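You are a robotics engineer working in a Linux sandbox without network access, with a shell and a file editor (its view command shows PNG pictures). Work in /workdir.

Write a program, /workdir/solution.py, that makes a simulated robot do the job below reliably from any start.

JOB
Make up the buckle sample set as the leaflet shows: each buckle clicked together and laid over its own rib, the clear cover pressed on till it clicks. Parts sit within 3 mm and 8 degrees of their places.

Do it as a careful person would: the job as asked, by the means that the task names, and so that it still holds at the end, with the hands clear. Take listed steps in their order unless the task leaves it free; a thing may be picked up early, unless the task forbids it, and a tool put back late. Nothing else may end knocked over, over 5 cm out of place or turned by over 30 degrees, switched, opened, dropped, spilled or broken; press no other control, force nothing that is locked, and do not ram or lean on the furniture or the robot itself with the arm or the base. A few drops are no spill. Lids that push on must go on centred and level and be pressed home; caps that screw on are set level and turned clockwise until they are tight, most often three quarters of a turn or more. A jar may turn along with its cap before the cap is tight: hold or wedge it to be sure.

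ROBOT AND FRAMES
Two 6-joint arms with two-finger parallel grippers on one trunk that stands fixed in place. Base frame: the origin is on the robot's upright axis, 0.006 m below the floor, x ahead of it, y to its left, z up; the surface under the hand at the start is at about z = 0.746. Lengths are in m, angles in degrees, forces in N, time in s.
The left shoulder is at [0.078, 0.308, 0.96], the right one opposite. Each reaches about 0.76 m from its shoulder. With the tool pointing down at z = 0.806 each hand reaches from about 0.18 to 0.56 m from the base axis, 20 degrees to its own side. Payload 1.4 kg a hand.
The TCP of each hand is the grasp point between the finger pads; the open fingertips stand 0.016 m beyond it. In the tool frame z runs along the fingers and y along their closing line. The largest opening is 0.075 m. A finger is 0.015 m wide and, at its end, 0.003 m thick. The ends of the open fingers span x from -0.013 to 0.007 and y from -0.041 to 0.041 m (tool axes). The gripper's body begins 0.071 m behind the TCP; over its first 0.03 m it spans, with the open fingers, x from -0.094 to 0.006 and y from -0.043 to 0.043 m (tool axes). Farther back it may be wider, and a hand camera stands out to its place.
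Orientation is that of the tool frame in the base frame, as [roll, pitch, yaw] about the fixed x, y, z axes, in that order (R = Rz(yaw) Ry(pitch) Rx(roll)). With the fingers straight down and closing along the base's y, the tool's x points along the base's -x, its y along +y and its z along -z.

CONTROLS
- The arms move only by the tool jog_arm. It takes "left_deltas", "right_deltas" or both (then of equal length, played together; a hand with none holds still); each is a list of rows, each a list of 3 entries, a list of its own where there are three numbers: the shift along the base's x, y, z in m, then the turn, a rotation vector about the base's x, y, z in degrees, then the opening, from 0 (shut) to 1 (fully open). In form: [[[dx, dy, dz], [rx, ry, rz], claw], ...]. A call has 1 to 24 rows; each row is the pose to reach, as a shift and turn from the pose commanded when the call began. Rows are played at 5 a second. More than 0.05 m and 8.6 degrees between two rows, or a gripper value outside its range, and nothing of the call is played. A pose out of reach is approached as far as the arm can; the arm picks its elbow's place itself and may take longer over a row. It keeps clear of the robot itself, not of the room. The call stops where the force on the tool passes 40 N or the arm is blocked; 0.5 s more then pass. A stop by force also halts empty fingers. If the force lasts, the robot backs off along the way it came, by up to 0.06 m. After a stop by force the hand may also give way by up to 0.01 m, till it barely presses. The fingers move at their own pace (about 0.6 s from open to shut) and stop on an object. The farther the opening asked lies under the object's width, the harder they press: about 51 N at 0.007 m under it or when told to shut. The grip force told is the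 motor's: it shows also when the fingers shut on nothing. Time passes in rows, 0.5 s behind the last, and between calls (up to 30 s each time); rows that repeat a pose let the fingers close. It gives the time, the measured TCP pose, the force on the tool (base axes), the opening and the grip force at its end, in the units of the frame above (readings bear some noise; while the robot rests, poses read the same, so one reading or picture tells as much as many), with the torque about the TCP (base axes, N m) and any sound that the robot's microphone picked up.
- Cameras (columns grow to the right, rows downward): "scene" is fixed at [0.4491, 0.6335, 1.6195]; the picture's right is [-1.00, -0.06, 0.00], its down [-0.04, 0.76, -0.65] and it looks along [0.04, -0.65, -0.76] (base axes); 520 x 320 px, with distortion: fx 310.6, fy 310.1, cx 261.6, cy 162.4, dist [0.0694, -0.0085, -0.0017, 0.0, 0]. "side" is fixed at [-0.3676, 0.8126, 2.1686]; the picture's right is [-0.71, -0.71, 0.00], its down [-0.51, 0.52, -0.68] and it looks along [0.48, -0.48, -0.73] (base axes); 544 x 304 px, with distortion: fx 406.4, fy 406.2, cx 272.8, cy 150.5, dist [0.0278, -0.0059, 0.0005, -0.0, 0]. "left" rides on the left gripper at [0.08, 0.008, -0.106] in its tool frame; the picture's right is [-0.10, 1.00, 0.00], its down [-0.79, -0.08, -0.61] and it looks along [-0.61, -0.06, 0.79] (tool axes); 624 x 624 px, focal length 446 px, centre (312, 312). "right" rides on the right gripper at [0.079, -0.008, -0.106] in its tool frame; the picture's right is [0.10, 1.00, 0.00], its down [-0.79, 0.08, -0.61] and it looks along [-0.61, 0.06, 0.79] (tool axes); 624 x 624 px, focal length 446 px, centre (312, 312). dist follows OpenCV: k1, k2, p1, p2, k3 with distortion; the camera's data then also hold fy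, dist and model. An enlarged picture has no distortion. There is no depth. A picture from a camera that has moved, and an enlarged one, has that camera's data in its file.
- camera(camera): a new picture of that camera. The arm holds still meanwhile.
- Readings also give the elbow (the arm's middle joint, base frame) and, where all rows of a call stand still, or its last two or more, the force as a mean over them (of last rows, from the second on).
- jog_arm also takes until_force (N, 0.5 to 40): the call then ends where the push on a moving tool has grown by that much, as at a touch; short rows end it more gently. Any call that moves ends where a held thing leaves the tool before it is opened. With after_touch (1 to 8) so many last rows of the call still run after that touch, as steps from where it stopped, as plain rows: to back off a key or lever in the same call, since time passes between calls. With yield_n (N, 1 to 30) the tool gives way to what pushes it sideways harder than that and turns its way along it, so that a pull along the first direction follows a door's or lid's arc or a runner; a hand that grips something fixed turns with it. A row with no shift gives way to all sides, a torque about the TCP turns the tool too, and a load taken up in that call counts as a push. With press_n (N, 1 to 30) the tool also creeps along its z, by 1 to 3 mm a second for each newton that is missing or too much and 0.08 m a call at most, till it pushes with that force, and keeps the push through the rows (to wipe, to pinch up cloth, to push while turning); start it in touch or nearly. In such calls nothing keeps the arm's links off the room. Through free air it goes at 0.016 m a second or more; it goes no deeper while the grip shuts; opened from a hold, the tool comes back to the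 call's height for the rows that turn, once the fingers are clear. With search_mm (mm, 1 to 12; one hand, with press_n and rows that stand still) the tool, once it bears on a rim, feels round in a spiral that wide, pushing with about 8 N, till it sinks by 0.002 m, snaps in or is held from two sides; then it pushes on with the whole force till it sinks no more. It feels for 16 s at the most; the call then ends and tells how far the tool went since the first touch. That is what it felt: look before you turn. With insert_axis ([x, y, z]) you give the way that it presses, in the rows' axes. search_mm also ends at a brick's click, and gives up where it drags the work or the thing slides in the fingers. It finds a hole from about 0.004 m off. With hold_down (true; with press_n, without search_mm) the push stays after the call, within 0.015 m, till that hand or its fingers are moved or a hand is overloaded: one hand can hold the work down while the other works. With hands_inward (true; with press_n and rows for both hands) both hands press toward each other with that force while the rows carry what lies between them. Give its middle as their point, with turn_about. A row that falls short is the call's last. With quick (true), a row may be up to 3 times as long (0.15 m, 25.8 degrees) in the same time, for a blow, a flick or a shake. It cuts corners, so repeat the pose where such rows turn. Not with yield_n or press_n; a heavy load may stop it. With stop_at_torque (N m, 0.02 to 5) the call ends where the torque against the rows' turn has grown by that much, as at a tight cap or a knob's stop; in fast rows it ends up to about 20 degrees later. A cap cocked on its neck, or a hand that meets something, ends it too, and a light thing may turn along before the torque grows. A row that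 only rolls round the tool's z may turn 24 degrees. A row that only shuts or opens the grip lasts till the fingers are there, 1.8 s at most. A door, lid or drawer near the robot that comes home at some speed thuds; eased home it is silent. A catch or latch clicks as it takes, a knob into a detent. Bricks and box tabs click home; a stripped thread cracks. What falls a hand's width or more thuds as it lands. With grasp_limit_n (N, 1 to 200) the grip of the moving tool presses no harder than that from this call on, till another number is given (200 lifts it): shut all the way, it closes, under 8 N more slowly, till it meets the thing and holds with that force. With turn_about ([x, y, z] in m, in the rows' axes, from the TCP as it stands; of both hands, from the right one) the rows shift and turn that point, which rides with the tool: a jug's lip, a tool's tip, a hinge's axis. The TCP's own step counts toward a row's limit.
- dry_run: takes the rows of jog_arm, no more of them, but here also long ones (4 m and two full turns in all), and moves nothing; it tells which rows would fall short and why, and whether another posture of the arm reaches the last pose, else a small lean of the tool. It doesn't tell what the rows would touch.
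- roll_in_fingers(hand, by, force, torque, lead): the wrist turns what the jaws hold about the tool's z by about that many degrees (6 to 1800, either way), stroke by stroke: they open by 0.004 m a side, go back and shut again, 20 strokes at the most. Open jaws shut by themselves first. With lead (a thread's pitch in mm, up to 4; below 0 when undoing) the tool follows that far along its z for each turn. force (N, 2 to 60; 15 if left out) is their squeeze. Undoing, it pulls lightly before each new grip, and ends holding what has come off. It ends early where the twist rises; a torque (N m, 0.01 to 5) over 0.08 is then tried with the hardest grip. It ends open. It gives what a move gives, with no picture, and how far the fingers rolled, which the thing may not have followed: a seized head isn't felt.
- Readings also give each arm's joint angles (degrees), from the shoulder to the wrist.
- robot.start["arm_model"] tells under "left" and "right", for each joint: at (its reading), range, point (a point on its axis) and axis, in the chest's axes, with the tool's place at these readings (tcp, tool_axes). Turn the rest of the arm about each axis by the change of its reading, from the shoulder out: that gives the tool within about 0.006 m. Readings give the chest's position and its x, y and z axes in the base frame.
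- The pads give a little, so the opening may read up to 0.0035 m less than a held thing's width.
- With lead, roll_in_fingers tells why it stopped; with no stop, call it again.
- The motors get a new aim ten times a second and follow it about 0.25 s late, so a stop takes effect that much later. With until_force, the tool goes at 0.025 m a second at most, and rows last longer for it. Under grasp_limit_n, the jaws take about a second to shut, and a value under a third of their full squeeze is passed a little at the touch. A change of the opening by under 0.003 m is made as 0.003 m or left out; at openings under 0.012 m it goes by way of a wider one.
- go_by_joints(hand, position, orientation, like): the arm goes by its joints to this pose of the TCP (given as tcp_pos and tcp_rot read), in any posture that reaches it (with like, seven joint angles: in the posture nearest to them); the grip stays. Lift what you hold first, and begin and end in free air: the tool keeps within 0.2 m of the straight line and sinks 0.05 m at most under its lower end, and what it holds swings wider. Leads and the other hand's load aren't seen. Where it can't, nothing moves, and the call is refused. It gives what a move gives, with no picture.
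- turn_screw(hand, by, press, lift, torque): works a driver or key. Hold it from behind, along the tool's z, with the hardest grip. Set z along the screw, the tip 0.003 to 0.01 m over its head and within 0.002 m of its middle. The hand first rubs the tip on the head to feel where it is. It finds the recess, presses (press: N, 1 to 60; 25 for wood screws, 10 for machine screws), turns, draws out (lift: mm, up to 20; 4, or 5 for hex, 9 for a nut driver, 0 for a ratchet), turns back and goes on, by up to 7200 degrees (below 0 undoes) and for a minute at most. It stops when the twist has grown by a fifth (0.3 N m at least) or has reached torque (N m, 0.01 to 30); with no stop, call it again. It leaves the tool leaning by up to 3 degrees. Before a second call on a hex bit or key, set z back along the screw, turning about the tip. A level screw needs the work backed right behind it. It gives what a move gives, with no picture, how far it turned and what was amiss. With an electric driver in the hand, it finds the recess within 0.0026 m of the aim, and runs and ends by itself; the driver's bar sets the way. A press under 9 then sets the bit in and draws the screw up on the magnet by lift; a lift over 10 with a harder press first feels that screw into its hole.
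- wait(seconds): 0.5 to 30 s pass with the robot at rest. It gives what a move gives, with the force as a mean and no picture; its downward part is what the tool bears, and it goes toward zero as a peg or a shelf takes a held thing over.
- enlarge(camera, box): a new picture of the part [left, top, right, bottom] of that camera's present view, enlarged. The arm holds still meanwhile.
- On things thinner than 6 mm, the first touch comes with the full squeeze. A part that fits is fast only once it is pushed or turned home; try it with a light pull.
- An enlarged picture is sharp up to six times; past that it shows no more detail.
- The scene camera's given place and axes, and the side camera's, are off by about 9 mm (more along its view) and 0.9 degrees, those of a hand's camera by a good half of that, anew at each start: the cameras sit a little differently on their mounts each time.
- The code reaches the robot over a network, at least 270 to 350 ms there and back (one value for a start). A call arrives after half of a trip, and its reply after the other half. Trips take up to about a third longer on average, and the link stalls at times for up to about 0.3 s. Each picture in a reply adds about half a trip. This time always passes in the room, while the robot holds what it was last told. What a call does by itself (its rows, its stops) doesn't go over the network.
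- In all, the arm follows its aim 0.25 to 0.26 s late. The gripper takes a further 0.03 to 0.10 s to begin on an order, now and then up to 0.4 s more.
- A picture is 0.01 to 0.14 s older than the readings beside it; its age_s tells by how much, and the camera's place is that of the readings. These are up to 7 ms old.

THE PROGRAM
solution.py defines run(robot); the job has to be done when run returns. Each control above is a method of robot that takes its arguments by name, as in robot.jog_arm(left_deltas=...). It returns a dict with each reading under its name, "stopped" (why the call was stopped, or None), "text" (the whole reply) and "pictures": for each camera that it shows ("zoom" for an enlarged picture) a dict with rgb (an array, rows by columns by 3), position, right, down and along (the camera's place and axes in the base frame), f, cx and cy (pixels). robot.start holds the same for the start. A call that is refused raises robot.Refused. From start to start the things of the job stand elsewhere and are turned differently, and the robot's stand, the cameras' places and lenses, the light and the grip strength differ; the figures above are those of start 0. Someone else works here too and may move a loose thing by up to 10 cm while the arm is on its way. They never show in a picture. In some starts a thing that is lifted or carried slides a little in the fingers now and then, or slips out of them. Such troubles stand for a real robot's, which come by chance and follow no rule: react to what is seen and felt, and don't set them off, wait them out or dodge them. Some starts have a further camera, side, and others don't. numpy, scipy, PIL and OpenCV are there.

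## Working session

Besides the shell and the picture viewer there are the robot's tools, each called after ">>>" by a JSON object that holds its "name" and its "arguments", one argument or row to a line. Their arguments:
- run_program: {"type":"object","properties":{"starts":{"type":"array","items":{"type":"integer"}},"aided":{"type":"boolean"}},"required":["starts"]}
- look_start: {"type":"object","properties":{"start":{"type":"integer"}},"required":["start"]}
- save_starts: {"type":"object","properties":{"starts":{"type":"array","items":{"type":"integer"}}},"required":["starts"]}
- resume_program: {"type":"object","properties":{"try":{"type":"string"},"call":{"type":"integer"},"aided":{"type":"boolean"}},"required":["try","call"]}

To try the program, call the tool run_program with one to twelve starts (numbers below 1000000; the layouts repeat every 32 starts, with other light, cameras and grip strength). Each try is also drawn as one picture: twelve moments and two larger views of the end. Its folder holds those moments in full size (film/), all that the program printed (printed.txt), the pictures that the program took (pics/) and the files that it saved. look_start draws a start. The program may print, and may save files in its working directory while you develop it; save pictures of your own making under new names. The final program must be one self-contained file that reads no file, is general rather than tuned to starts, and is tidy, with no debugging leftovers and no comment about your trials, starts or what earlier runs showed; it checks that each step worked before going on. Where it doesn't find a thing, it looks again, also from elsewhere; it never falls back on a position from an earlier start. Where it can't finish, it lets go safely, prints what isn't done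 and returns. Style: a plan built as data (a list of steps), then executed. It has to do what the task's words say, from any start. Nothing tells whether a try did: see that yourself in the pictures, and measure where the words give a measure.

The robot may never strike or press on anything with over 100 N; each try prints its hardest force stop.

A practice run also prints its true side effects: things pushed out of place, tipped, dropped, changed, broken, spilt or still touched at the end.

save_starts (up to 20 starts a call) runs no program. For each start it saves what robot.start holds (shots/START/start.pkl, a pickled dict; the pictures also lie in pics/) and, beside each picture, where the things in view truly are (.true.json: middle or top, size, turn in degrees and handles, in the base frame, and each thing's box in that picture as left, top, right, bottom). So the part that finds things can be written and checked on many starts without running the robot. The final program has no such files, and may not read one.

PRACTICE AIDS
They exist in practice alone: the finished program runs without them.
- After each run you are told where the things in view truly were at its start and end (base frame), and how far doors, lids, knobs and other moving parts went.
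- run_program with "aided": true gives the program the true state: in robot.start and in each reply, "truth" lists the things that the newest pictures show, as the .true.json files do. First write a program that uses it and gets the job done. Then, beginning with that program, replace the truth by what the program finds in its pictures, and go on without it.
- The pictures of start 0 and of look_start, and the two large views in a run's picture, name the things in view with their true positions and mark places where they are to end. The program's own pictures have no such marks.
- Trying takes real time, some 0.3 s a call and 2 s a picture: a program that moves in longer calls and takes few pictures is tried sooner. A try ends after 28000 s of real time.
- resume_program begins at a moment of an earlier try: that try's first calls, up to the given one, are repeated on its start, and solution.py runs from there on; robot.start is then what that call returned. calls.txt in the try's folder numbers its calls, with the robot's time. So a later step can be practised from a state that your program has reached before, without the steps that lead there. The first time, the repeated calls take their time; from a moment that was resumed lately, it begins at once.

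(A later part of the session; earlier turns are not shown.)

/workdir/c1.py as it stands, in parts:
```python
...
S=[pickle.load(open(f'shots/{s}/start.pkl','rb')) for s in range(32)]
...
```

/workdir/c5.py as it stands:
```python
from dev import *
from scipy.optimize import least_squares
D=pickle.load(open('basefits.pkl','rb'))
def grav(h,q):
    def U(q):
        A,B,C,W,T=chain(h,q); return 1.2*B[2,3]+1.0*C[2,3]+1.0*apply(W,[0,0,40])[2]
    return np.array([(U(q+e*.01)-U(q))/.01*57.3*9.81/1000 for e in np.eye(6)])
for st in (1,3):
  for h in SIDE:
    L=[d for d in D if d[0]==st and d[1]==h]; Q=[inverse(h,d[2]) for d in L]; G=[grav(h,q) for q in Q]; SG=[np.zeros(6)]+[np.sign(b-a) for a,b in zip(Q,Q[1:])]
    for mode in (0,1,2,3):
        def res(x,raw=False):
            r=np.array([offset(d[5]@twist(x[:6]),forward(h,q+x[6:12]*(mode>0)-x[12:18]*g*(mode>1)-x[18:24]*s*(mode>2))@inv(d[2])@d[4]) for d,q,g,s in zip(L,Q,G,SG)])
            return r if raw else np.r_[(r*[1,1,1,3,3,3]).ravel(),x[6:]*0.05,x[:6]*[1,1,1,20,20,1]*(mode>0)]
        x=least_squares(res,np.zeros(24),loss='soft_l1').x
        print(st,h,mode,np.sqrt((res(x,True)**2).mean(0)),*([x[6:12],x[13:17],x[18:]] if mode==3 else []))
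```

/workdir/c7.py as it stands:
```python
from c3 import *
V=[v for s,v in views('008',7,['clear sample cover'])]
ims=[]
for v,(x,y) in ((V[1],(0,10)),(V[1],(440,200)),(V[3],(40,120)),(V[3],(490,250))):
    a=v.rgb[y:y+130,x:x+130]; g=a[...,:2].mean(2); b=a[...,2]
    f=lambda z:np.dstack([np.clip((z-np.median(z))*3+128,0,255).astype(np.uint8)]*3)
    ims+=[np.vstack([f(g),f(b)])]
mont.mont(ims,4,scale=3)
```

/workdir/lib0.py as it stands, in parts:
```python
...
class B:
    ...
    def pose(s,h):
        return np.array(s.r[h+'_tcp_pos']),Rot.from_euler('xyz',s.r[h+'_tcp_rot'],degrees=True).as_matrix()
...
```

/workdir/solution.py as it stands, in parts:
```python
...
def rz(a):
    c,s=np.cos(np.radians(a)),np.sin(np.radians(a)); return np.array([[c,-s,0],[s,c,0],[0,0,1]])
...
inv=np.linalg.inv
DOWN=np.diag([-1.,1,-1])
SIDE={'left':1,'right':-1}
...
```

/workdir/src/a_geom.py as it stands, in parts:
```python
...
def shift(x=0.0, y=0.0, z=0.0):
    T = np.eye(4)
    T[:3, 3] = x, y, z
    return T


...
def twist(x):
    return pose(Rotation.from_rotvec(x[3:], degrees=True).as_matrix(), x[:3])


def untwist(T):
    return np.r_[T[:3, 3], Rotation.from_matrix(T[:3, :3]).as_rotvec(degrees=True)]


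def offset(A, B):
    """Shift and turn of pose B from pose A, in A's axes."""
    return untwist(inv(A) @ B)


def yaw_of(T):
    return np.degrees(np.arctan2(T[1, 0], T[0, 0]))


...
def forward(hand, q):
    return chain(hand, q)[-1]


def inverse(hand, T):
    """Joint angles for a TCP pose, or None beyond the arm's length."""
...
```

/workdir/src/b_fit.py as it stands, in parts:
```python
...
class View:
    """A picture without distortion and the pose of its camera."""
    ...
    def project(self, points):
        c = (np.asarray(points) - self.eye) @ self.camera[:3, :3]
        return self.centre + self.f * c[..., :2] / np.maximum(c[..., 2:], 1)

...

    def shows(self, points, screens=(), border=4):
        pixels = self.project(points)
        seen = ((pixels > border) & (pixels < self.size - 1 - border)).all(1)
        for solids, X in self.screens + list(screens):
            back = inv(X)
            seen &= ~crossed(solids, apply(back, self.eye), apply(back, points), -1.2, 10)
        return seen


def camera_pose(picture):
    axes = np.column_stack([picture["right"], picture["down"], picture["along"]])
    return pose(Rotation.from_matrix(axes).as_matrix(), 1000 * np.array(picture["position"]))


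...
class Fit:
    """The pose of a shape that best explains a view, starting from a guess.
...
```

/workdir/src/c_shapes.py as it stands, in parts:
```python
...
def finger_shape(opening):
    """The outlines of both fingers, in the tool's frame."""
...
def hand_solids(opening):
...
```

```bash
cd /workdir && cat dev.py mont.py c3.py c6.py; cat solution.py
```

```text
import glob,pickle,json
for f in sorted(glob.glob('/workdir/src/*.py')): exec(compile(open(f).read(),f,'exec'))
import mont
np.set_printoptions(precision=2,suppress=True,linewidth=170)
def loadpic(f):
    p=json.load(open(f[:-4]+'.json'));p['rgb']=cv2.imread(f)[...,::-1].copy();return p
def draw(view,shape,X,screens=(),img=None,k=1,col=(255,0,255),gamma=0.7):
    if img is None: img=cv2.resize((255*(np.clip(view.rgb[...,::-1],0,255)/255)**gamma).astype(np.uint8),None,fx=k,fy=k,interpolation=cv2.INTER_CUBIC)
    P,_,_,_,o,_=shape.seen_from(view,X,screens)
    for p,oo in zip(view.project(apply(X,P)),o): cv2.circle(img,tuple(int(a) for a in ((p+.5)*k-.5)*16),14,col if oo else (255,255,0),-1,cv2.LINE_AA,4)
    return img
def truepose(t): return shift(t['centre'][0]*1000,t['centre'][1]*1000,t['foot_top_z'][0]*1000)@rz(t['yaw'])

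def calibrate(build,p,items,free,rounds=6,reach=(2,1),sp=(30,30,30,8,8,20),wp=0.3):
    """items: [view,X,screens,kwargs,prior]; joint Gauss-Newton over shape parameters and poses"""
    from scipy.spatial import cKDTree
    p=dict(p); Wp=np.diag(0.02/np.square(np.array(sp,float)))
    for it in range(rounds):
        cache={}
        def get(kw):
            key=str(kw)
            if key not in cache:
                S=build(**p,**kw); dS=[]
                for n in free:
                    for e in (0.003,-0.003):
                        S2=build(**{**p,n:p[n]+e},**kw)
                        if len(S2.rows)==len(S.rows): break
                    dS.append((S2.rows-S.rows)/e if len(S2.rows)==len(S.rows) else 0*S.rows)
                cache[key]=S,dS
            return cache[key]
        H=np.eye(len(free))*wp; g=np.zeros(len(free)); sc=[];rs=[];back=[]
        for item in items:
            v,X,scr,kw,pr=item; S,dS=get(kw)
            e=find_edges(v,S,X,reach[0] if it<rounds/2 else reach[-1],scr)
            if e is None: continue
            P,o,d,c,s,ol=e; keep=S.seen_from(v,X,scr)[5]; sc.append(np.mean((np.abs(d)<np.maximum(.45,.9/s))&(c>.025)))
            A=np.hstack([o,np.radians(np.cross(P,o))]); bul=(o*(S.rows[keep,6:9]+S.rows[keep,9:12])).sum(1); ry_=P-apply(inv(X),v.eye); bul=np.where((ry_*S.rows[keep,6:9]).sum(1)*(ry_*S.rows[keep,9:12]).sum(1)>0,1+.3*bul,bul)
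            Bm=np.stack([(D[keep,:3]*o).sum(1)+D[keep,15]*(1-bul) for D in dS],1)
            w=np.minimum(c/0.06,1)**2/(1+(d/(1.0 if it<rounds/2 else 0.3))**2)**2; J=np.hstack([A,Bm]); M=J.T@(J*w[:,None]); r=J.T@(w*d); M[:6,:6]+=Wp; r[:6]+=Wp@offset(X,pr)
            K=M[6:,:6]@inv(M[:6,:6]); H+=M[6:,6:]-K@M[:6,6:]; g+=r[6:]-K@r[:6]; rs.append(np.median(np.abs(d))); back.append((item,M,r))
        x=np.linalg.solve(H,g)
        for item,M,r in back: item[1]=item[1]@twist(np.linalg.solve(M[:6,:6],r[:6]-M[:6,6:]@x))
        for n,a in zip(free,x): p[n]=round(float(p[n]+a),2)
    print(', '.join(f'{n}={p[n]}' for n in free)); print('  score',np.sort(sc)[:8],'med',np.median(sc).round(2),'res',np.median(rs).round(3))
    return p
def read(r,h): return pose(Rotation.from_euler('xyz',r[h+'_tcp_rot'],degrees=True).as_matrix(),np.array(r[h+'_tcp_pos'])*1000)
import sys,cv2,numpy as np
def mont(files,cols,out='pics/m.png',scale=1.0,label=True):
    ims=[cv2.imread(f) if isinstance(f,str) else f for f in files]
    ims=[cv2.resize(i,None,fx=scale,fy=scale,interpolation=cv2.INTER_AREA if scale<1 else cv2.INTER_CUBIC) for i in ims]
    h=max(i.shape[0] for i in ims); w=max(i.shape[1] for i in ims)
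    rows=(len(ims)+cols-1)//cols
    M=np.zeros((rows*h,cols*w,3),np.uint8)
    for k,i in enumerate(ims):
        if label and isinstance(files[k],str):
            p=files[k].split('/'); cv2.putText(i,(p[1] if len(p)>2 else '')+' '+p[-1][:-4],(3,12),0,0.4,(255,0,255),1)
        M[k//cols*h:k//cols*h+i.shape[0],k%cols*w:k%cols*w+i.shape[1]]=i
    cv2.imwrite(out,M)
if __name__=='__main__':
    mont(sys.argv[3:],int(sys.argv[1]),scale=float(sys.argv[2]))
from dev import *
WHITE=(0.15,0.15,-1)
def hand_solids(w):
    out=[prism(rect(-94,6,-75,75),-100,-64)]
    for s in (1,-1):
        lv=[[(x,s*(w/2+y),z) for x in (xn,xf) for y in (g,t)] for z,xn,xf,g,t in ((16,5.3,-7,0,3),(-12,6,-30,0.5,7.6),(-70,6,-84,2,32))]
        out+=[hull(lv[0]+lv[1]),hull(lv[1]+lv[2])]
    return out
exec(open('c2.py').read().split('items=[]')[0].split('import time')[1])
FP=dict(xn0=5.26, xf0=-7.15, xf1=-33.23, xf2=-53.66, t0=2.83, t1=7.38, t2=23.02, xn1=5.83, xn2=6.18, z1=-11.75, zf=14.54, g1=0.76, g2=2.37, gf=-0.29,g=0.25)
def mounts(start):
    st=pickle.load(open(f'shots/{start}/start.pkl','rb')); M={}
    for h in SIDE:
        C=inv(read(st,h))@camera_pose(st['pictures'][h]); F=Fit(View(st['pictures'][h],C),fingers(75,**FP),np.eye(4),(6,4,6,.3,.3,.3),(12,8,5,3,2,1,1)); M[h]=inv(F.pose)@C; assert F.score>.8
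    return M
def views(run,start,tags):
    M=mounts(start)
    for s in pickle.load(open(f'runs/{run}_start{start}/data.pkl','rb'))['shots']:
        if s['tag'] in tags: s['start']=start; yield s,View(s['pic'],s['T']@M[s['h']],[(hand_solids(s['w']*1000),s['T'])])
def base(zf=3,dx=97,dy=49,zd=11,r=0.5,ribs=True,zr=25,t=5,x0=-70,x1=-8,x2=62,y0=25,y1=27,y2=29,cut=3,rr=0.8):
    S=Shape(2.5)
    S.rim(rect(-102,102,-54,54),zf,1,WHITE,r); S.rim(rect(-dx,dx,-dy,dy),zd,1,WHITE,r)
    S.solids=[prism(rect(-102,102,-54,54),zf-0.3,zf),prism(rect(-dx,dx,-dy,dy),zf-0.3,zd)]
    S.rim(rect(-102,102,-54,54),zf-0.3,-1,WHITE,0)
    S.spacing=1.5
    for x,y,w in ((x0,y0,25),(x1,y1,32),(x2,y2,40)):
        R=rect(x-(w-cut)/2,x+(w-cut)/2,y-t/2,y+t/2); S.solids.append(prism(R,zd-1,zr))
    return S
if __name__=='__main__':
    items=[];meta=[]
    for start in (1,3):
        for s,v in views('005',start,['base']):
            X=truepose(s['truth']['grey sample base']); F=Fit(v,base(),X,(20,20,10,4,4,5),(30,20,12,8,5,3,2)); items.append([v,F.pose,(),{},X]); meta.append(s)
    p=dict(zf=3,dx=97,dy=49,zd=11)
    p=calibrate(base,p,items,['dx','dy','zd'],reach=(3,1),rounds=8)
    pickle.dump([(m['start'],m['h'],m['T'],m['cmd'],i[1],i[4]) for m,i in zip(meta,items)],open('basefits.pkl','wb'))
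    xs=np.arange(-105,105,0.125);ys=np.arange(57,-57,-0.125);x,y=np.meshgrid(xs,ys)
    def orth(z,rows,grad):
        O=[]
        for v,X,*_ in items[::2]:
            o=sample(v.rgb,v.project(apply(X,np.dstack([x[rows],y[rows],0*x[rows]+z])))); o=o/np.median(o[:,200:-200],(0,1))
            O.append(o)
        return np.clip((np.median(O,0)-1)*grad+200,0,255).astype(np.uint8)[...,::-1]
    im=np.vstack([orth(p['zd'],slice(0,340),300),orth(p['zd'],slice(730,None),200),orth(p['zd']+10,slice(160,310),400),orth(p['zd']+12,slice(160,310),400),orth(p['zd']+14,slice(160,310),400)])
    cv2.imwrite('pics/m.png',im)
from c3 import *
import c4,inspect
TONE=dict(red=(-0.3,1,0),green=(1,-0.3,0),black=(0.5,0.5,-0.3))
DIM=dict(red=(25,12,40),green=(32,13,44),black=(40,15,49))
def housing(c,W,H,L,a,b,d,ca,cb,s0,s1,sw,r=0.6):
    S=Shape(1.2); t=TONE[c]; e=W/2; n=e-d
    side=[(e,0),(e,a),(n+.7,a+ca-.5),(n,a+ca+1.5),(n,b-cb-1.5),(n+.9,b-cb+.7),(e,b),(e,L)]
    out=side+mirrored(side)
    S.rim(out,H,1,t,r); S.rim(out,0,-1,t,r); S.posts(rect(-e,e,0,L),0,H,t,r)
    S.rim(rect(-sw/2,sw/2,L-s0,L-s1)[::-1],H,1,t,0.3,1)
    S.solids=[prism(p+mirrored(p),0,H) for p in (side[:3],[(n,a),(n,b)],side[5:7]+[(e,L-s0)],[(e,L-s1),(e,L)])]+[prism(rect(s*sw/2,s*e,b,L),0,H) for s in (1,-1)]
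    return S
def tongue(c,W,H,L,B,zp,po,pi,bo,by,ky,kx,to,ti,m,my,w0,w1,r=0.8):
    S=Shape(1.2); t=TONE[c]; e=W/2
    S.box(rect(-e,e,-B,0),0,H,t,r); S.rim(rect(-e+4,e-4,-B+w0,-w1)[::-1],H,1,t,0.5,1)
    pr=[(e-po,0),(e-po,by),(e-bo,by),(e-kx,ky),(e-to,L-.7),(e-ti,L-1),(e-pi,by),(e-pi,0)]
    mid=[(m,0),(m,L-my),(1,L)]; mid+=mirrored(mid)
    S.solids=[prism(rect(-e,e,-B,0),0,H)]
    for p in (pr,mirrored(pr),mid):
        S.rim(p,H-zp,1,t,0.2,closed=False); S.rim(p,zp,-1,t,0.2,closed=False)
    for p in (pr[2:7],rect(e-pi,e-po,-1,by+1)): S.solids+=[prism(p,zp,H-zp),prism(mirrored(p),zp,H-zp)]
    S.solids.append(prism(mid,zp,H-zp))
    return S
def cover(cx=99.5,cy=51.5,h=32,r=2,kx=23,ky=7,k0=32,k1=47,kr=1.5,ox=0,oy=0):
    S=Shape(3); S.box(rect(-cx,cx,-cy,cy),0,h,(0.3,0.3,-1),r)
    return S if S.solids.append(prism(rect(-cx,cx,-cy,cy),0,h)) else S
def knob(kx=23,ky=7,k0=32,k1=47,kr=1.5,ox=0,oy=0):
    S=Shape(1); R=rect(-kx+ox,kx+ox,-ky+oy,ky+oy); S.box(R,k0,k1,(1,0,-0.3),kr); S.solids=[prism(R,k0,k1)]; return S
def init(v,S,X):
    return max((Fit(v,S,X@shift(a,b),(20,20,8,3,3,5),(12,8,5,3,2,1),prior=X) for a in (-12,0,12) for b in (-12,0,12)),key=lambda f:f.score)
if __name__=='__main__':
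  items=[]
  bp=dict(zf=4,dx=95.75,dy=47.7,zd=11.6,r=0,z0=21.6,z1=22.6,z2=24.7,t=4.7,x0=-69.1,x1=-8.6,x2=60.45,y0=27.95,y1=31.95,y2=36.95,cut=.7,rr=.1)
  B=c4.base(**bp)
  for st in (1,3):
    for s,v in views('005',st,['base']):
        X=truepose(s['truth']['grey sample base']); F=init(v,B,X)
        if F.score>0.85: items.append([v,F.pose,(),{},X])
  bp=calibrate(c4.base,bp,items,[k for k in bp if k not in('zf','r','rr')],reach=(1,1)); print(len(items))
  for x0 in (bp['x0'],bp['x1'],bp['x2']):
    A=[];b=[]
    for v,X,*_ in items:
        c=c4.ink(v,X,x0,-39.7,bp['zd'])
        if c is None: continue
        c,k=c; d=c-apply(inv(X),v.eye); d=d/d[2]; A+=[[1,0,-d[0]],[0,1,-d[1]]]; b+=list(c[:2])
    x=np.linalg.lstsq(A,b,rcond=None)[0]; r=(np.array(A)@x-b).reshape(-1,2); print(x,r.std(0),np.median(np.abs(r),0),np.abs(r).max(0),len(r))
  ims=[]
  for kind in ('housing','tongue'):
    for c,(w,H,L) in DIM.items():
        name=f'{c} buckle {kind}'; k=(L-40)/9
        if kind=='housing': f=housing; p=dict(W=w+9,H=H,L=L,a=7.8+2.7*k,b=L-14.8,d=6,ca=3+1.2*k,cb=4+1.3*k,s0=11.1,s1=4.5,sw=w+1,r=.6)
        else: f=tongue; p=dict(W=w+9,H=H,L=L-15.6,B=25.6,zp=2.5,po=3.4,pi=6.4,bo=1.1,by=9+3*k,ky=14.4+5*k,kx=1.45,to=5.2,ti=7.2,m=2.5,my=4,w0=4.7,w1=6.4,r=.8)
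        items=[]
        for s,v in views('008',7,[name]):
            X=truepose(s['truth'][name])@shift(y=-L/2 if kind=='housing' else 25.6-(L+10)/2); F=init(v,f(c,**p),X)
            if F.score>.5: items.append([v,F.pose,(),dict(c=c),X])
        print(name,len(items)); p=calibrate(f,p,items,[k for k in p if k not in ('W',)],reach=(1.5,.7),sp=(15,15,10,3,3,4)); ims.append(draw(items[0][0],f(c,**p),items[0][1]))
  items=[]
  for s,v in views('008',7,['clear sample cover','full clear sample cover']):
    if v.f>1000: continue
    X=truepose(s['truth']['clear sample cover']); items.append([v,init(v,cover(),X).pose,(),{},X])
  p=calibrate(cover,dict(cy=51.5,h=32,r=2),items,['cy','h','r'],reach=(3,1),rounds=10,sp=(15,15,10,3,3,4))
  it2=[[v,X,(),{},X] for v,X,*_ in items]
  p2=calibrate(knob,dict(kx=23,ky=7,k0=32,k1=47,kr=1.5,ox=0,oy=0),it2,['kx','ky','k0','k1','kr','ox','oy'],reach=(4,1),rounds=10,sp=[.002]*6)
  for i in (0,2): ims.append(draw(items[i][0],knob(**p2),items[i][1],img=draw(items[i][0],cover(**p),items[i][1])))
  mont.mont(ims,4,scale=0.75)
import numpy as np
from scipy.spatial.transform import Rotation as Rot
def rx(a):
    c,s=np.cos(np.radians(a)),np.sin(np.radians(a)); return np.array([[1,0,0],[0,c,-s],[0,s,c]])
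def ry(a):
    c,s=np.cos(np.radians(a)),np.sin(np.radians(a)); return np.array([[c,0,s],[0,1,0],[-s,0,c]])
def rz(a):
    c,s=np.cos(np.radians(a)),np.sin(np.radians(a)); return np.array([[c,-s,0],[s,c,0],[0,0,1]])
def pose(R=np.eye(3),p=(0,0,0)):
    T=np.eye(4);T[:3,:3]=R;T[:3,3]=p;return T
inv=np.linalg.inv
DOWN=np.diag([-1.,1,-1])
SIDE={'left':1,'right':-1}
UP,FORE,BEND,WR=264.,np.hypot(245,60),np.degrees(np.arctan2(60,245)),74.
OFF=np.array([44.,0,166.3])
LO=np.array([-140,-88,BEND+1,-88,-88,-118]);HI=np.array([140,118,175,88,88,118])
def chain(h,q):
    A=rz(q[0]);p0=np.array([60,300.*SIDE[h],960]);p1=p0+A@[20,0,0]
    p2=p1+A@ry(q[1])@[0,0,UP];p3=p2+A@ry(q[1]+q[2]-BEND)@[0,0,FORE]
    B=A@ry(q[1]+q[2]+q[3]-90);w=p3+B@[WR,0,0];C=B@rz(q[4])
    R=C@rx(q[5])@ry(90)
    return pose(R,w+R@OFF),np.array([p0,p1,p2,p3,w,w]),np.array([A[:,2],A[:,1],A[:,1],A[:,1],B[:,2],C[:,0]])
def fk(h,q): return chain(h,q)[0]
def jac(h,q):
    T,P,A=chain(h,q); return np.vstack([np.cross(A,T[:3,3]-P).T/1000,A.T])
def ik(h,T):
    R=T[:3,:3];w=T[:3,3]-R@OFF-[60,300*SIDE[h],960]
    a=np.degrees(np.arctan2(w[1],w[0]));M=rz(-a)@R@ry(-90)
    b=np.degrees(np.arcsin(np.clip(M[1,0],-1,1)));pit=np.degrees(np.arctan2(-M[2,0],M[0,0]));c=np.degrees(np.arctan2(-M[1,2],M[1,1]))
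    r=np.hypot(w[0],w[1])-20-WR*np.cos(np.radians(pit));z=w[2]+WR*np.sin(np.radians(pit))
    k=(r*r+z*z-UP**2-FORE**2)/(2*UP*FORE)
    if abs(k)>1: return None
    e=np.arccos(k);s=np.degrees(np.arctan2(r,z)-np.arctan2(FORE*np.sin(e),UP+FORE*np.cos(e)));e=np.degrees(e)+BEND
    return np.array([a,s,e,pit+90-s-e,b,c])
def ok(q,m=3): return q is not None and (q>LO+m).all() and (q<HI-m).all() and q[2]>BEND+20
def read(r,h): return pose(Rot.from_euler('xyz',r[h+'_tcp_rot'],degrees=True).as_matrix(),np.array(r[h+'_tcp_pos'])*1000)
import pickle
class B:
    def __init__(s,robot):
        s.robot=robot; s.r=robot.start; s.claw={'left':1,'right':1}
        s.truth={t['name']:t for t in robot.start.get('truth',[])}
        s.cmd={h:read(s.r,h) for h in SIDE}; s.log=[]; s.shots=[]
    def q(s,h): return ik(h,read(s.r,h))
    def play(s,h,Ts,tag='',**k):
        for i in range(0,len(Ts),24):
            C=s.cmd[h]
            rows=[[((T[:3,3]-C[:3,3])/1000).tolist(),Rot.from_matrix(T[:3,:3]@C[:3,:3].T).as_rotvec(degrees=True).tolist(),float(s.claw[h])] for T in Ts[i:i+24]]
            s.r=s.robot.jog_arm(**{h+'_deltas':rows},**k); s.cmd[h]=Ts[i:i+24][-1]
            ex=[l for l in s.r['text'].split('\n') if not l.startswith(('time_s','left_','right_','chest','left joints','right joints'))]
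            if ex: print('TEXT',ex)
            s.log.append(dict(h=h,tag=tag,cmd=s.cmd[h],T=read(s.r,h),F=np.r_[s.r[h+'_contact_force'],s.r[h+'_wrist_torque']],ja=s.r[h+'_joint angles']))
    def goq(s,h,q,tag='',hold=0):
        q0=ik(h,s.cmd[h]); n=1
        while True:
            Ts=[fk(h,q0+(q-q0)*i/n) for i in range(n+1)]
            if all(np.linalg.norm(a[:3,3]-b[:3,3])<35 and Rot.from_matrix(a[:3,:3]@b[:3,:3].T).magnitude()<0.14 for a,b in zip(Ts,Ts[1:])): break
            n+=1
        s.play(h,Ts[1:]+Ts[-1:]*hold,tag)
    def keep(s,c,pic,tag):
        s.shots.append(dict(h=c,pic=pic,tag=tag,T=read(s.r,c) if c in SIDE else None,w=s.r.get(c+'_width'),cmd=s.cmd.get(c),truth=dict(s.truth))); return pic
    def cam(s,c,tag=''):
        r=s.robot.camera(camera=c); s.truth.update({t['name']:t for t in r.get('truth',[])}); return s.keep(c,r['pictures'][c],tag)
    def zoom(s,c,pic,P,rad,tag=''):
        d=np.array(P)-pic['position']*1000; z=d@pic['along']; u=pic['cx']+pic['f']*(d@pic['right'])/z; v=pic['cy']+pic['f']*(d@pic['down'])/z
        r=rad*pic['f']/z; H,W=pic['rgb'].shape[:2]; r=min(r,H/2)
        u=np.clip(u,r,W-r); v=np.clip(v,r,H-r)
        return s.keep(c,s.robot.enlarge(camera=c,box=[int(u-r),int(v-r),int(u+r),int(v+r)])['pictures']['zoom'],tag)
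    def save(s): pickle.dump(dict(log=s.log,shots=s.shots),open('data.pkl','wb'))
def run(robot):
    b=B(robot); rng=np.random.default_rng(1)
    for h in ('right','left'):
        home=b.q(h)
        for name in [n for n in b.truth if "leaf" not in n]:
            if 'base' in name or ('housing' in name)!=(h=='left'): continue
            n=0; big='cover' in name
            while n<(8 if big else 5):
                t=b.truth[name]; P=np.array(t['centre'])*1000
                R=rz(rng.uniform(-180,180))@ry(rng.uniform(-30,25))@rx(rng.uniform(-25,25))@DOWN
                cam=P-R@np.array([-0.42,0,0.91])*(rng.uniform(220,280) if big else rng.uniform(170,200)); T=pose(R,cam-R@[80,0,-106])
                q=ik(h,T)
                if not ok(q) or T[2,3]<P[2]+65: continue
                q0=ik(h,b.cmd[h])
                if min(fk(h,q0+(q-q0)*u)[2,3] for u in np.linspace(0.2,1,9))<P[2]+62: continue
                b.goq(h,q,'view',hold=2); pic=b.cam(h,'full '+name); n+=1
                b.zoom(h,pic,np.array(b.truth[name]['centre'])*1000,45 if not big or n%2 else 120,name)
        b.goq(h,ik(h,pose(DOWN,[330,230*SIDE[h],830])))
        for c in (1,0.7,0.4,0):
            b.claw[h]=c; b.play(h,[b.cmd[h]]*3); b.cam(h,'finger')
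        b.claw[h]=1
        b.goq(h,home)
    b.save()
```

```bash
cd /workdir && python3 mont.py 2 1.4 start0/pics/000_scene.png start0/pics/000_side.png && ls runs runs/008_start7/pics | head -120; cat shots/0/pics/*scene.true.json | head -60
```

```text
runs:
003_start1
004_start0
005_start1
005_start3
006_start3
007_start7
008_start7

runs/008_start7/pics:
000_left.json
000_left.png
000_right.json
000_right.png
000_scene.json
000_scene.png
000_side.json
000_side.png
002_right.json
002_right.png
003_zoom.json
003_zoom.png
006_right.json
006_right.png
007_zoom.json
007_zoom.png
009_right.json
009_right.png
010_zoom.json
010_zoom.png
013_right.json
013_right.png
014_zoom.json
014_zoom.png
017_right.json
017_right.png
018_zoom.json
018_zoom.png
020_right.json
020_right.png
021_zoom.json
021_zoom.png
024_right.json
024_right.png
025_zoom.json
025_zoom.png
028_right.json
028_right.png
029_zoom.json
029_zoom.png
031_right.json
031_right.png
032_zoom.json
032_zoom.png
035_right.json
035_right.png
036_zoom.json
036_zoom.png
040_right.json
040_right.png
041_zoom.json
041_zoom.png
045_right.json
045_right.png
046_zoom.json
046_zoom.png
049_right.json
049_right.png
050_zoom.json
050_zoom.png
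052_right.json
052_right.png
053_zoom.json
053_zoom.png
056_right.json
056_right.png
057_zoom.json
057_zoom.png
060_right.json
060_right.png
061_zoom.json
061_zoom.png
064_right.json
064_right.png
065_zoom.json
065_zoom.png
068_right.json
068_right.png
069_zoom.json
069_zoom.png
071_right.json
071_right.png
072_zoom.json
072_zoom.png
075_right.json
075_right.png
076_zoom.json
076_zoom.png
078_right.json
078_right.png
079_zoom.json
079_zoom.png
082_right.json
082_right.png
083_zoom.json
083_zoom.png
085_right.json
085_right.png
086_zoom.json
086_zoom.png
090_right.json
090_right.png
092_right.json
092_right.png
095_right.json
095_right.png
097_right.json
097_right.png
101_left.json
101_left.png
{"time_s": 0.0, "things": [{"name": "grey sample base", "centre": [0.484, -0.043, 0.759], "size": [0.204, 0.108, 0.025], "yaw": -61.0, "tilt": 0, "foot_top_z": [0.746, 0.771], "box": [236, 152, 288, 203]}, {"name": "red buckle housing", "centre": [0.555, 0.142, 0.752], "size": [0.034, 0.012, 0.04], "yaw": -71.0, "tilt": 90, "foot_top_z": [0.746, 0.758], "box": [229, 213, 243, 227]}, {"name": "green buckle housing", "centre": [0.391, 0.226, 0.753], "size": [0.041, 0.013, 0.044], "yaw": -90.0, "tilt": 90, "foot_top_z": [0.746, 0.759], "box": [280, 240, 296, 255]}, {"name": "black buckle housing", "centre": [0.598, 0.319, 0.754], "size": [0.049, 0.015, 0.049], "yaw": -51.0, "tilt": 90, "foot_top_z": [0.746, 0.761], "box": [201, 262, 226, 289]}, {"name": "red buckle tongue", "centre": [0.55, -0.213, 0.752], "size": [0.034, 0.012, 0.05], "yaw": -88.0, "tilt": 90, "foot_top_z": [0.746, 0.758], "box": [240, 137, 253, 145]}, {"name": "green buckle tongue", "centre": [0.428, -0.211, 0.753], "size": [0.041, 0.013, 0.054], "yaw": -105.0, "tilt": 90, "foot_top_z": [0.746, 0.759], "box": [270,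 137, 286, 148]}, {"name": "black buckle tongue", "centre": [0.677, -0.417, 0.754], "size": [0.049, 0.015, 0.059], "yaw": -101.0, "tilt": 90, "foot_top_z": [0.746, 0.761], "box": [213, 102, 230, 112]}, {"name": "clear sample cover", "centre": [0.657, -0.024, 0.77], "size": [0.199, 0.103, 0.047], "yaw": -83.0, "tilt": 0, "foot_top_z": [0.746, 0.793], "box": [194, 152, 227, 203]}]}
```

View /workdir/pics/m.png

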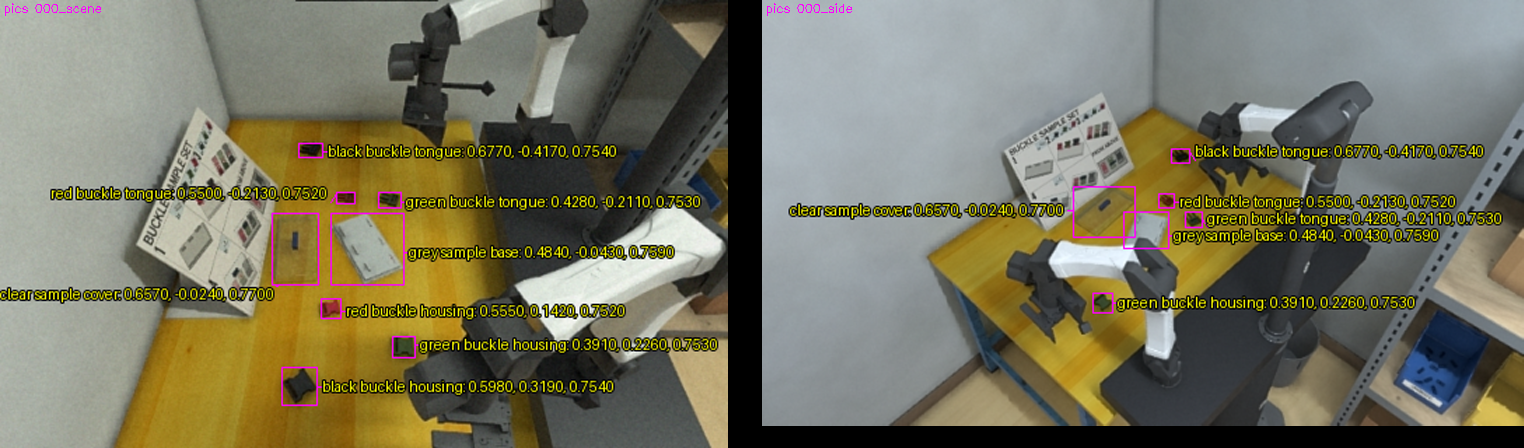

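```bash
cd /workdir && python3 -c "
import pickle,collections,glob
for f in sorted(glob.glob('runs/*/data.pkl')):
    d=pickle.load(open(f,'rb')); print(f,collections.Counter(str(l['tag']).split()[0] if l['tag'] else '' for l in d['log']).most_common(14))
"; ls runs/007_start7 runs/006_start3; tail -5 runs/008_start7/calls.txt | cut -c1-300; python3 -c "
import pickle
s=pickle.load(open('/workdir/shots/0/start.pkl','rb')); print(s.keys()); print(s['text'][:1500])"
```

```text
runs/005_start1/data.pkl [('view', 46), ('rep', 22), ('', 3)]
runs/005_start3/data.pkl [('view', 48), ('rep', 22), ('', 3)]
runs/008_start7/data.pkl [('view', 42), ('', 12)]
runs/006_start3:
calls.txt
film
film.png
pics
printed.txt
solution.py

runs/007_start7:
calls.txt
film
film.png
pics
printed.txt
solution.py
134 192.7 s jog_arm
135 193.1 s camera
136 194.9 s jog_arm
137 195.3 s camera
138 197.6 s jog_arm
dict_keys(['stopped', 'text', 'time_s', 'left_tcp_pos', 'left_tcp_rot', 'left_contact_force', 'left_wrist_torque', 'left_width', 'left_grip_force', 'left_joint angles', 'left_elbow', 'right_tcp_pos', 'right_tcp_rot', 'right_contact_force', 'right_wrist_torque', 'right_width', 'right_grip_force', 'right_joint angles', 'right_elbow', 'chest position', 'chest axes', 'pictures', 'arm_model'])
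time_s: 0.0
left_tcp_pos: [0.284, 0.4209, 0.9601]
left_tcp_rot: [179.8, -2.0, -179.2]
left_contact_force: [0.6, 0.5, -0.7]
left_wrist_torque: [-0.03, 0.02, 0.03]
left_width: 0.0749
left_grip_force: 0.1
left_joint angles: [-23.8, 6.6, 0.0, 102.5, 72.6, 91.0, -23.1]
left_elbow: [0.1063, 0.32, 1.2219]
right_tcp_pos: [0.311, -0.242, 0.9605]
right_tcp_rot: [178.8, 0.6, -179.4]
right_contact_force: [-0.5, 0.1, -0.3]
right_wrist_torque: [-0.01, 0.0, -0.02]
right_width: 0.0749
right_grip_force: 0.0
right_joint angles: [10.6, 5.7, 0.0, 103.0, 70.6, 88.9, 10.0]
right_elbow: [0.1052, -0.2911, 1.223]
chest position: [-0.0, -0.0001, 0.9601]
chest axes: [[1.0, 0.0002, 0.0], [-0.0002, 1.0, 0.0], [0.0, 0.0, 1.0]]
```

```bash
cd /workdir && mkdir -p exp old && mv a?.py c1.py c5.py c7.py k0.py lib0.py vis.py old/ 2>/dev/null; cat > mk.sh <<'E'
#!/bin/bash
# mk.sh [exp files]: solution.py = src/*.py + experiment
cd /workdir; python3 - "$@" <<'P'
import sys,glob
open('solution.py','w').write('\n\n'.join(open(f).read().strip('\n')+'\n' for f in sorted(glob.glob('src/*.py'))+sys.argv[1:]))
compile(open('solution.py').read(),'solution.py','exec')
P
E
chmod +x mk.sh; cat > exp/e1.py <<'E'
np.set_printoptions(precision=2,suppress=True,linewidth=170)
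def read(r,h): return pose(Rotation.from_euler('xyz',r[h+'_tcp_rot'],degrees=True).as_matrix(),np.array(r[h+'_tcp_pos'])*1000)
def run(robot):
    rng=np.random.default_rng(0); h='left'; LAG=np.array([1.0,2.4,1.3,1.5,1.2,1.4])
    T=shift(380,20,800)@rz(-20)@DOWN
    r=robot.go_by_joints(hand=h,position=(T[:3,3]/1000).tolist(),orientation=Rotation.from_matrix(T[:3,:3]).as_euler('xyz',degrees=True).tolist())
    print(r['text'][:300]); q0=inverse(h,T); print('gbj',inverse(h,read(r,h))-q0); S=dict(C=T)
    def play(qs):
        C=S['C']; Ts=[forward(h,q) for q in qs]
        r=robot.jog_arm(left_deltas=[[((T[:3,3]-C[:3,3])/1000).tolist(),Rotation.from_matrix(T[:3,:3]@C[:3,:3].T).as_rotvec(degrees=True).tolist(),1.0] for T in Ts]); S['C']=Ts[-1]
        if r['stopped']: print(r['stopped'])
        return inverse(h,read(r,h))-q0
    for name,amps in (('none',[]),('1row',[a*(-1)**i for i,a in enumerate(np.linspace(1.6,0.5,20))]),('2row',[a*(-1)**(i//2) for i,a in enumerate(np.linspace(1.3,0.5,22))]),('1rowsmall',[a*(-1)**i for i,a in enumerate(np.linspace(1.1,0.6,12))])):
        print(name)
        for k in range(6):
            d=rng.choice([-1,1],6) if k%2==0 else -d
            d[2]=-d[1]
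            e=play([q0+d*4*u for u in (.5,1,1,1,.7,.4,.2,0,0)])
            if amps: e=play([q0+a*LAG*[1,1,-1,-1,-1,1]*(0.5 if i==0 else 1) for i,a in enumerate(amps)]+[q0])
            print(' ',d,e,forward(h,q0+e)[:3,3]-T[:3,3])
E
./mk.sh exp/e1.py
```

```text
(no output)
```

>>> {"name": "run_program", "arguments": {
  "starts": [3],
  "aided": true
}}

```text
start 3: the program ran to its end; ended at 150 s after 43 calls; force stops 0; side effects: none; picture: runs/009_start3/film.png
truly, at the start (base frame, m): grey sample base middle [0.377, -0.016, 0.753], turned -72.0 degrees; red buckle housing middle [0.519, 0.075, 0.746], turned -77.0 degrees; green buckle housing middle [0.459, 0.184, 0.747], turned -124.0 degrees; black buckle housing middle [0.668, 0.236, 0.748], turned -76.0 degrees; red buckle tongue middle [0.454, -0.382, 0.746], turned -84.0 degrees; green buckle tongue middle [0.401, -0.271, 0.747], turned -98.0 degrees; black buckle tongue middle [0.654, -0.427, 0.748], turned -98.0 degrees; clear sample cover middle [0.66, 0.012, 0.764], turned -100.0 degrees
truly, at the end (base frame, m): grey sample base middle [0.377, -0.016, 0.753], turned -72.0 degrees; red buckle housing middle [0.519, 0.075, 0.746], turned -77.0 degrees; green buckle housing middle [0.459, 0.184, 0.747], turned -124.0 degrees; black buckle housing middle [0.668, 0.236, 0.748], turned -76.0 degrees; red buckle tongue middle [0.454, -0.382, 0.746], turned -84.0 degrees; green buckle tongue middle [0.401, -0.271, 0.747], turned -98.0 degrees; black buckle tongue middle [0.654, -0.427, 0.748], turned -98.0 degrees; clear sample cover middle [0.66, 0.012, 0.764], turned -100.0 degrees
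time_s: 1.6
left_tcp_pos: [0.3678, 0.0223, 0.8036]
left_tcp_rot: [180.0, -1.5, 157.1]
left_contact_force: [-3.5, 1.9, -0.7]
left_wrist_torque: [-0.02, 0.0, -0.03]
left_width: 0.0751
left_grip_force: 0.1
left_joint angles: [40.1, 50.8, 0.0, 72.5, 58.2, 89.6, 17.1]
left_elbow: [0.2322, 0.155, 1.1269]

gbj [-0.85 -1.21  1.68  0.96 -0.44  2.06]
none
  [ 1  1 -1 -1 -1 -1] [ 0.5   2.14 -0.36 -1.4  -0.99 -1.  ] [  1.7  -1.2 -14.7]
  [-1 -1  1  1  1  1] [-0.47 -1.68  0.88  1.24  1.01  1.13] [-4.4  4.   9.5]
  [-1 -1  1  1  1  1] [-0.5  -1.5   0.89  1.21  0.85  0.9 ] [-5.2  3.6  8.2]
  [ 1  1 -1 -1 -1 -1] [ 0.36  2.06 -0.67 -1.12 -0.74 -1.14] [  2.1  -2.1 -12.9]
  [ 1  1 -1  1  1  1] [ 0.52  2.18 -1.13  1.32  0.8   0.93] [  0.    8.8 -10.6]
  [-1 -1  1 -1 -1 -1] [-0.49 -1.46  0.97 -1.08 -0.8  -1.09] [-1.8 -7.3  6.5]
1row
  [ 1  1 -1  1  1 -1] [ 0.12  1.04 -0.44  0.04  0.31 -0.18] [ 0.6  1.6 -5.9]
  [-1 -1  1 -1 -1  1] [-0.13 -0.36  0.49 -0.14 -0.32  0.47] [-2.  -0.3  0.8]
  [-1  1 -1 -1  1  1] [-0.07  1.38 -0.42  0.09  0.27  0.23] [-1.3  1.6 -8.3]
  [ 1 -1  1  1 -1 -1] [-0.04 -0.59  0.62  0.13 -0.16 -0.34] [-2.4  0.7  2.2]
  [ 1 -1  1  1 -1  1] [ 0.05 -0.28 -0.22  0.44 -0.19  0.25] [ 0.1 -0.1  3.1]
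  [-1  1 -1 -1  1 -1] [-0.06  0.31  0.28 -0.2   0.18 -0.36] [-1.3  0.8 -3.3]
2row
  [-1 -1  1 -1 -1 -1] [-0.03  0.5   0.36  0.05 -0.11 -0.03] [-3.2  1.9 -4.7]
  [ 1  1 -1  1  1  1] [ 0.1   0.25 -0.05 -0.05 -0.16 -0.1 ] [-0.   0.3 -1.6]
  [-1 -1  1  1  1  1] [ 0.11  0.36  0.47 -0.14 -0.14  0.02] [-2.1  2.3 -4.2]
  [ 1  1 -1 -1 -1 -1] [ 0.04  0.56 -0.18  0.03 -0.04  0.04] [-0.4  0.6 -3.3]
  [-1  1 -1 -1 -1  1] [-0.01  0.71  0.17  0.07 -0.01 -0.  ] [-2.6  2.  -5.5]
  [ 1 -1  1  1  1 -1] [ 0.04  0.48  0.01 -0.08 -0.04 -0.06] [-0.7  0.8 -3.5]
1rowsmall
  [ 1  1 -1  1  1  1] [0.13 0.92 0.84 0.08 0.43 0.34] [-4.5  6.8 -9.3]
  [-1 -1  1 -1 -1 -1] [-0.3  -1.    1.03 -0.71 -0.39 -0.59] [-2.4 -2.9  3.1]
  [ 1  1 -1 -1  1 -1] [ 0.06  1.4  -0.34 -0.35  0.49 -0.44] [ 0.6  1.5 -9.1]
  [-1 -1  1  1 -1  1] [-0.27 -0.74  0.3   0.5  -0.44  0.43] [-3.4 -1.1  4.7]
  [ 1  1 -1  1 -1 -1] [ 0.1   1.6  -0.32  0.7  -0.39 -0.39] [-4.8  3.  -9.5]
  [-1 -1  1 -1  1  1] [-0.2  -0.89  0.54 -0.44  0.48  0.5 ] [ 1.  -0.5  4. ]
```

```bash
cd /workdir
cat > src/d_arm.py <<'E'
# ---------------------------------------------------------------- one arm

OPEN = 75.0
FRICTION = np.array([0.47, 1.8, 0.85, 1.2, 0.87, 1.0])      # how far each joint trails its aim
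BREAKAWAY = np.array([1.0, 2.4, -1.4, -1.5, -1.2, 1.4])     # how far the aim leads before it stirs
SAG = np.array([0.0, 0.4, 0.1, 0.0, 0.0, 0.0])


class Trouble(Exception):
    """A step did not go as planned."""


class Arm:
    """Moves one arm by its joints and takes pictures with its camera."""

    def __init__(self, robot, hand):
        self.robot, self.hand = robot, hand
        self.bias = np.zeros(6)                     # true minus read joint angles
        self.opening, self.adrift = OPEN, True
        self.note(robot.start)
        self.aim = self.reading
        self.mount = None

    def note(self, reply):
        self.reply = reply
        axes = Rotation.from_euler("xyz", reply[self.hand + "_tcp_rot"], degrees=True).as_matrix()
        self.reading = inverse(self.hand, pose(axes, 1000 * np.array(reply[self.hand + "_tcp_pos"])))
        self.width = 1000 * reply[self.hand + "_width"]
        self.force = np.array(reply[self.hand + "_contact_force"])

    @property
    def joints(self):
        return self.reading + self.bias

    @property
    def tcp(self):
        return forward(self.hand, self.joints)

    def solve(self, T):
        q = inverse(self.hand, T)
        if q is None:
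            raise Trouble(f"the {self.hand} arm does not reach")
        return q

    def play(self, path, **options):
        """Aims at these joint angles one after the other; False if the robot stopped short."""
        for first in range(0, len(path), 24):
            start, rows = forward(self.hand, self.aim), []
            for q in path[first:first + 24]:
                aim = q - self.bias - SAG
                T = forward(self.hand, aim)
                rows.append([((T - start)[:3, 3] / 1000).tolist(),
                             untwist(T @ inv(start))[3:].tolist(), float(self.opening / OPEN)])
            self.note(self.robot.jog_arm(**{self.hand + "_deltas": rows}, **options))
            self.aim = aim
            if self.reply["stopped"] or "press_n" in options:
                self.aim, self.adrift = self.reading, True
                return not self.reply["stopped"]
        return True

    def anchor(self):
        """In free air, gives the arm a known aim again after a stop or a press."""
        if self.adrift:
            T = forward(self.hand, self.reading)
            angles = Rotation.from_matrix(T[:3, :3]).as_euler("xyz", degrees=True)
            aim = self.reading
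            self.note(self.robot.go_by_joints(
                hand=self.hand, position=(T[:3, 3] / 1000).tolist(), orientation=angles.tolist(),
                like=list(self.reply[self.hand + "_joint angles"])))
            self.aim, self.adrift = aim, False

    def led(self, path):
        """The aims under which the joints follow this path in spite of their friction."""
        path = np.array([self.joints] + list(path))
        aims, lead, turned = [], np.zeros(6), path[0]
        for q in path[1:]:
            moves = np.abs(q - turned) > 0.25
            lead, turned = np.where(moves, np.sign(q - turned), lead), np.where(moves, q, turned)
            aims.append(q + lead * FRICTION)
        return aims + aims[-1:]

    def line(self, start, goal, pace):
        """Joint angles along a straight line, at most `pace` mm apart and slowing at the end."""
        step = offset(start, goal)
        count = int(np.ceil(1.5 * max(norm(step[:3]) / pace, norm(step[3:]) / 5, 1)))
        shares = np.linspace(0, 1, count + 1)[1:]
        return [self.solve(start @ twist(step * s * s * (3 - 2 * s))) for s in shares]

    def sweep(self, start, goal):
        """Joint angles from one posture to another, slowing at the end."""
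        poses = [forward(self.hand, q) for q in np.linspace(start, goal, 9)]
        steps = np.array([offset(A, B) for A, B in zip(poses, poses[1:])]).reshape(-1, 2, 3)
        count = int(np.ceil(12 * (norm(steps, axis=2) / (36, 5.5)).max())) + 1
        shares = np.linspace(0, 1, count + 1)[1:]
        return [start + (goal - start) * s * s * (3 - 2 * s) for s in shares]

    def slide(self, goal, pace=12, **options):
        return self.play(self.led(self.line(self.tcp, goal, pace)), **options)

    def travel(self, goal, floor):
        """Goes up, over and down to the goal, crossing with the TCP no lower than `floor`."""
        def raised(T):
            return shift(z=max(floor - T[2, 3], 0)) @ T
        path = self.line(self.tcp, raised(self.tcp), 25) if self.tcp[2, 3] < floor - 5 else []
        if self.adrift:
            self.play(self.led(path))
            self.anchor()
            path = []
        over = self.sweep(path[-1] if path else self.joints, self.solve(raised(goal)))
        path += [self.solve(raised(forward(self.hand, q))) for q in over]
        if goal[2, 3] < floor:
            path += self.line(raised(goal), goal, 20)
        if not self.play(self.led(path)):
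            raise Trouble(f"the {self.hand} arm was stopped: {self.reply['stopped']}")

    def settle(self, goal):
        """Lets the joints creep to the goal under a fading tremor of their aims."""
        q = self.solve(goal)
        swings = np.linspace(1.25, 0.7, 16) * np.tile([1, 1, -1, -1], 4)
        self.play([q] + [q + swing * BREAKAWAY for swing in swings] + [q])

    def grip(self, opening, **options):
        self.opening = opening
        self.play([self.aim + self.bias + SAG] * 3, **options)

    def find_mount(self, picture):
        """Finds where the camera truly sits on the hand, from the fingers in its picture."""
        given = inv(forward(self.hand, self.reading)) @ camera_pose(picture)
        fit = Fit(View(picture, given), finger_shape(self.width), np.eye(4),
                  (6, 4, 6, 0.3, 0.3, 0.3), (12, 8, 5, 3, 2, 1, 1))
        self.mount = inv(fit.pose) @ given
        self.lens = {key: picture[key] for key in ("rgb", "f", "cx", "cy")}
        return fit.score > 0.6

    def look(self, point=None, radius=None):
        """A new view; with a point, enlarged so that it shows `radius` mm round it."""
        camera = self.tcp @ self.mount
        if point is None:
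            picture = self.robot.camera(camera=self.hand)["pictures"][self.hand]
        else:
            box = View(self.lens, camera).box(point, radius)
            picture = self.robot.enlarge(camera=self.hand, box=box)["pictures"]["zoom"]
        return View(picture, camera, [(hand_solids(self.width), self.tcp)])
E
python3 - <<'E'
import re
s=open('/workdir/src/b_fit.py').read()
s=s.replace('''    def shows(self, points''','''    def box(self, point, radius):
        """The part of the picture that shows `radius` mm round a point."""
        half = self.size / 2 * min(2 * radius * self.f / norm(point - self.eye) / self.size.min(), 1)
        middle = np.clip(self.project(point), half, self.size - half)
        return [int(round(v)) for v in np.r_[middle - half, middle + half]]

    def shows(self, points''')
open('/workdir/src/b_fit.py','w').write(s)
E
cat > t1.py <<'E'
from dev import *
from scipy.optimize import least_squares
D=pickle.load(open('basefits.pkl','rb'))
def solve(obs,X0):
    def model(p): return {'left':p[:6],'right':p[6:12]},shift(*p[12:15])@rz(p[15])
    W=[]
    for h,q,rel in obs:
        X=forward(h,q)@rel; J=np.array([offset(X,forward(h,q+d)@rel) for d in np.eye(6)*0.2]).T
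        W.append(inv(np.linalg.cholesky(J@J.T+np.diag([.3,.3,.5,.3,.3,.15])**2)))
    def res(p):
        b,X=model(p); return np.concatenate([w@offset(X,forward(h,q+b[h])@rel) for w,(h,q,rel) in zip(W,obs)]+[p[:12]/2])
    return model(least_squares(res,np.r_[np.zeros(12),X0[:3,3],yaw_of(X0)],loss='soft_l1').x)
rng=np.random.default_rng(0)
for st in (1,3):
    obs=[(h,inverse(h,T),inv(T)@X) for s,h,T,c,X,Xt in D if s==st]; Xt=[d[5] for d in D if d[0]==st][0]
    for n in (99,4,4,4,3,3):
        sub=[]
        for h in SIDE:
            o=[a for a in obs if a[0]==h]; sub+=[o[i] for i in rng.permutation(len(o))[:n]]
        b,X=solve(sub,Xt); r=np.array([offset(X,forward(h,q+b[h])@rel) for h,q,rel in obs])
        print(st,len(sub),b['left'],b['right'],offset(Xt,X)[[0,1,2,5]],np.median(np.abs(r),0)*1.48)
E
python3 t1.py
```

```text
1 44 [ 1.44  0.47  0.99 -0.31  1.22  0.02] [ 0.7   0.32  0.28 -3.65  2.08 -1.68] [11.41 -4.05 -3.51  0.93] [1.2  0.85 0.77 0.47 0.22 0.19]
1 8 [1.47 0.67 0.41 0.11 1.16 0.28] [ 0.44  0.18  0.26 -3.31  2.28 -1.5 ] [10.17 -4.   -2.73  0.55] [1.32 0.89 0.91 0.44 0.2  0.2 ]
1 8 [ 1.27 -0.1   1.11  0.05  1.24 -0.  ] [ 0.8  -0.11 -0.04 -2.82  2.02 -1.38] [11.38 -3.1   0.74  0.82] [1.02 0.87 0.9  0.51 0.24 0.19]
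1 8 [1.34 0.4  0.57 0.02 1.29 0.2 ] [ 0.59  0.12  0.27 -3.51  2.13 -1.65] [10.76 -4.71 -2.3   0.74] [1.35 0.67 0.85 0.55 0.21 0.2 ]
1 6 [ 1.66  0.97  0.57 -0.44  1.26  0.15] [ 0.36  0.96 -0.26 -3.56  2.22 -1.96] [11.32 -6.27 -5.64  0.86] [1.42 0.74 0.76 0.49 0.23 0.2 ]
1 6 [ 1.14  0.92  0.2  -0.04  1.52  0.62] [ 0.41  0.53  0.03 -3.51  2.41 -1.14] [10.92 -4.32 -4.01  0.26] [1.51 1.12 0.84 0.53 0.35 0.21]
3 44 [-1.31  0.12  0.8  -0.93  1.53  1.06] [-0.36  0.01  0.97  1.03 -1.51  3.58] [ 0.85 -6.36 -1.23 -0.36] [0.9  1.42 0.98 0.43 0.27 0.26]
3 8 [-1.22  0.08  1.26 -1.34  1.42  0.87] [-0.25 -0.07  1.38  0.69 -1.52  3.58] [ 0.1  -7.16 -2.4  -0.23] [1.08 1.39 0.82 0.41 0.27 0.25]
3 8 [-1.25  0.42  0.22 -0.89  1.36  1.6 ] [-0.54  0.11  0.67  1.26 -1.6   3.67] [ 2.83 -5.04 -0.83 -0.79] [1.05 1.76 1.01 0.4  0.31 0.25]
3 8 [-1.22  0.44  0.09 -0.36  1.53  0.85] [-0.32 -0.01  0.78  1.37 -1.59  3.34] [ 1.37 -6.17 -0.1  -0.17] [0.96 1.55 0.7  0.47 0.28 0.26]
3 6 [-1.32  0.29  0.68 -0.86  1.45  0.78] [-0.48  0.42  0.62  1.36 -1.31  3.1 ] [ 1.24 -6.14 -1.84 -0.04] [0.91 1.54 0.96 0.51 0.29 0.23]
3 6 [-1.36  0.12  0.63 -1.26  1.66  1.41] [-0.5   0.2   0.85  1.12 -1.54  3.74] [ 2.15 -5.58 -1.47 -0.73] [1.38 1.76 1.19 0.56 0.38 0.25]
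```

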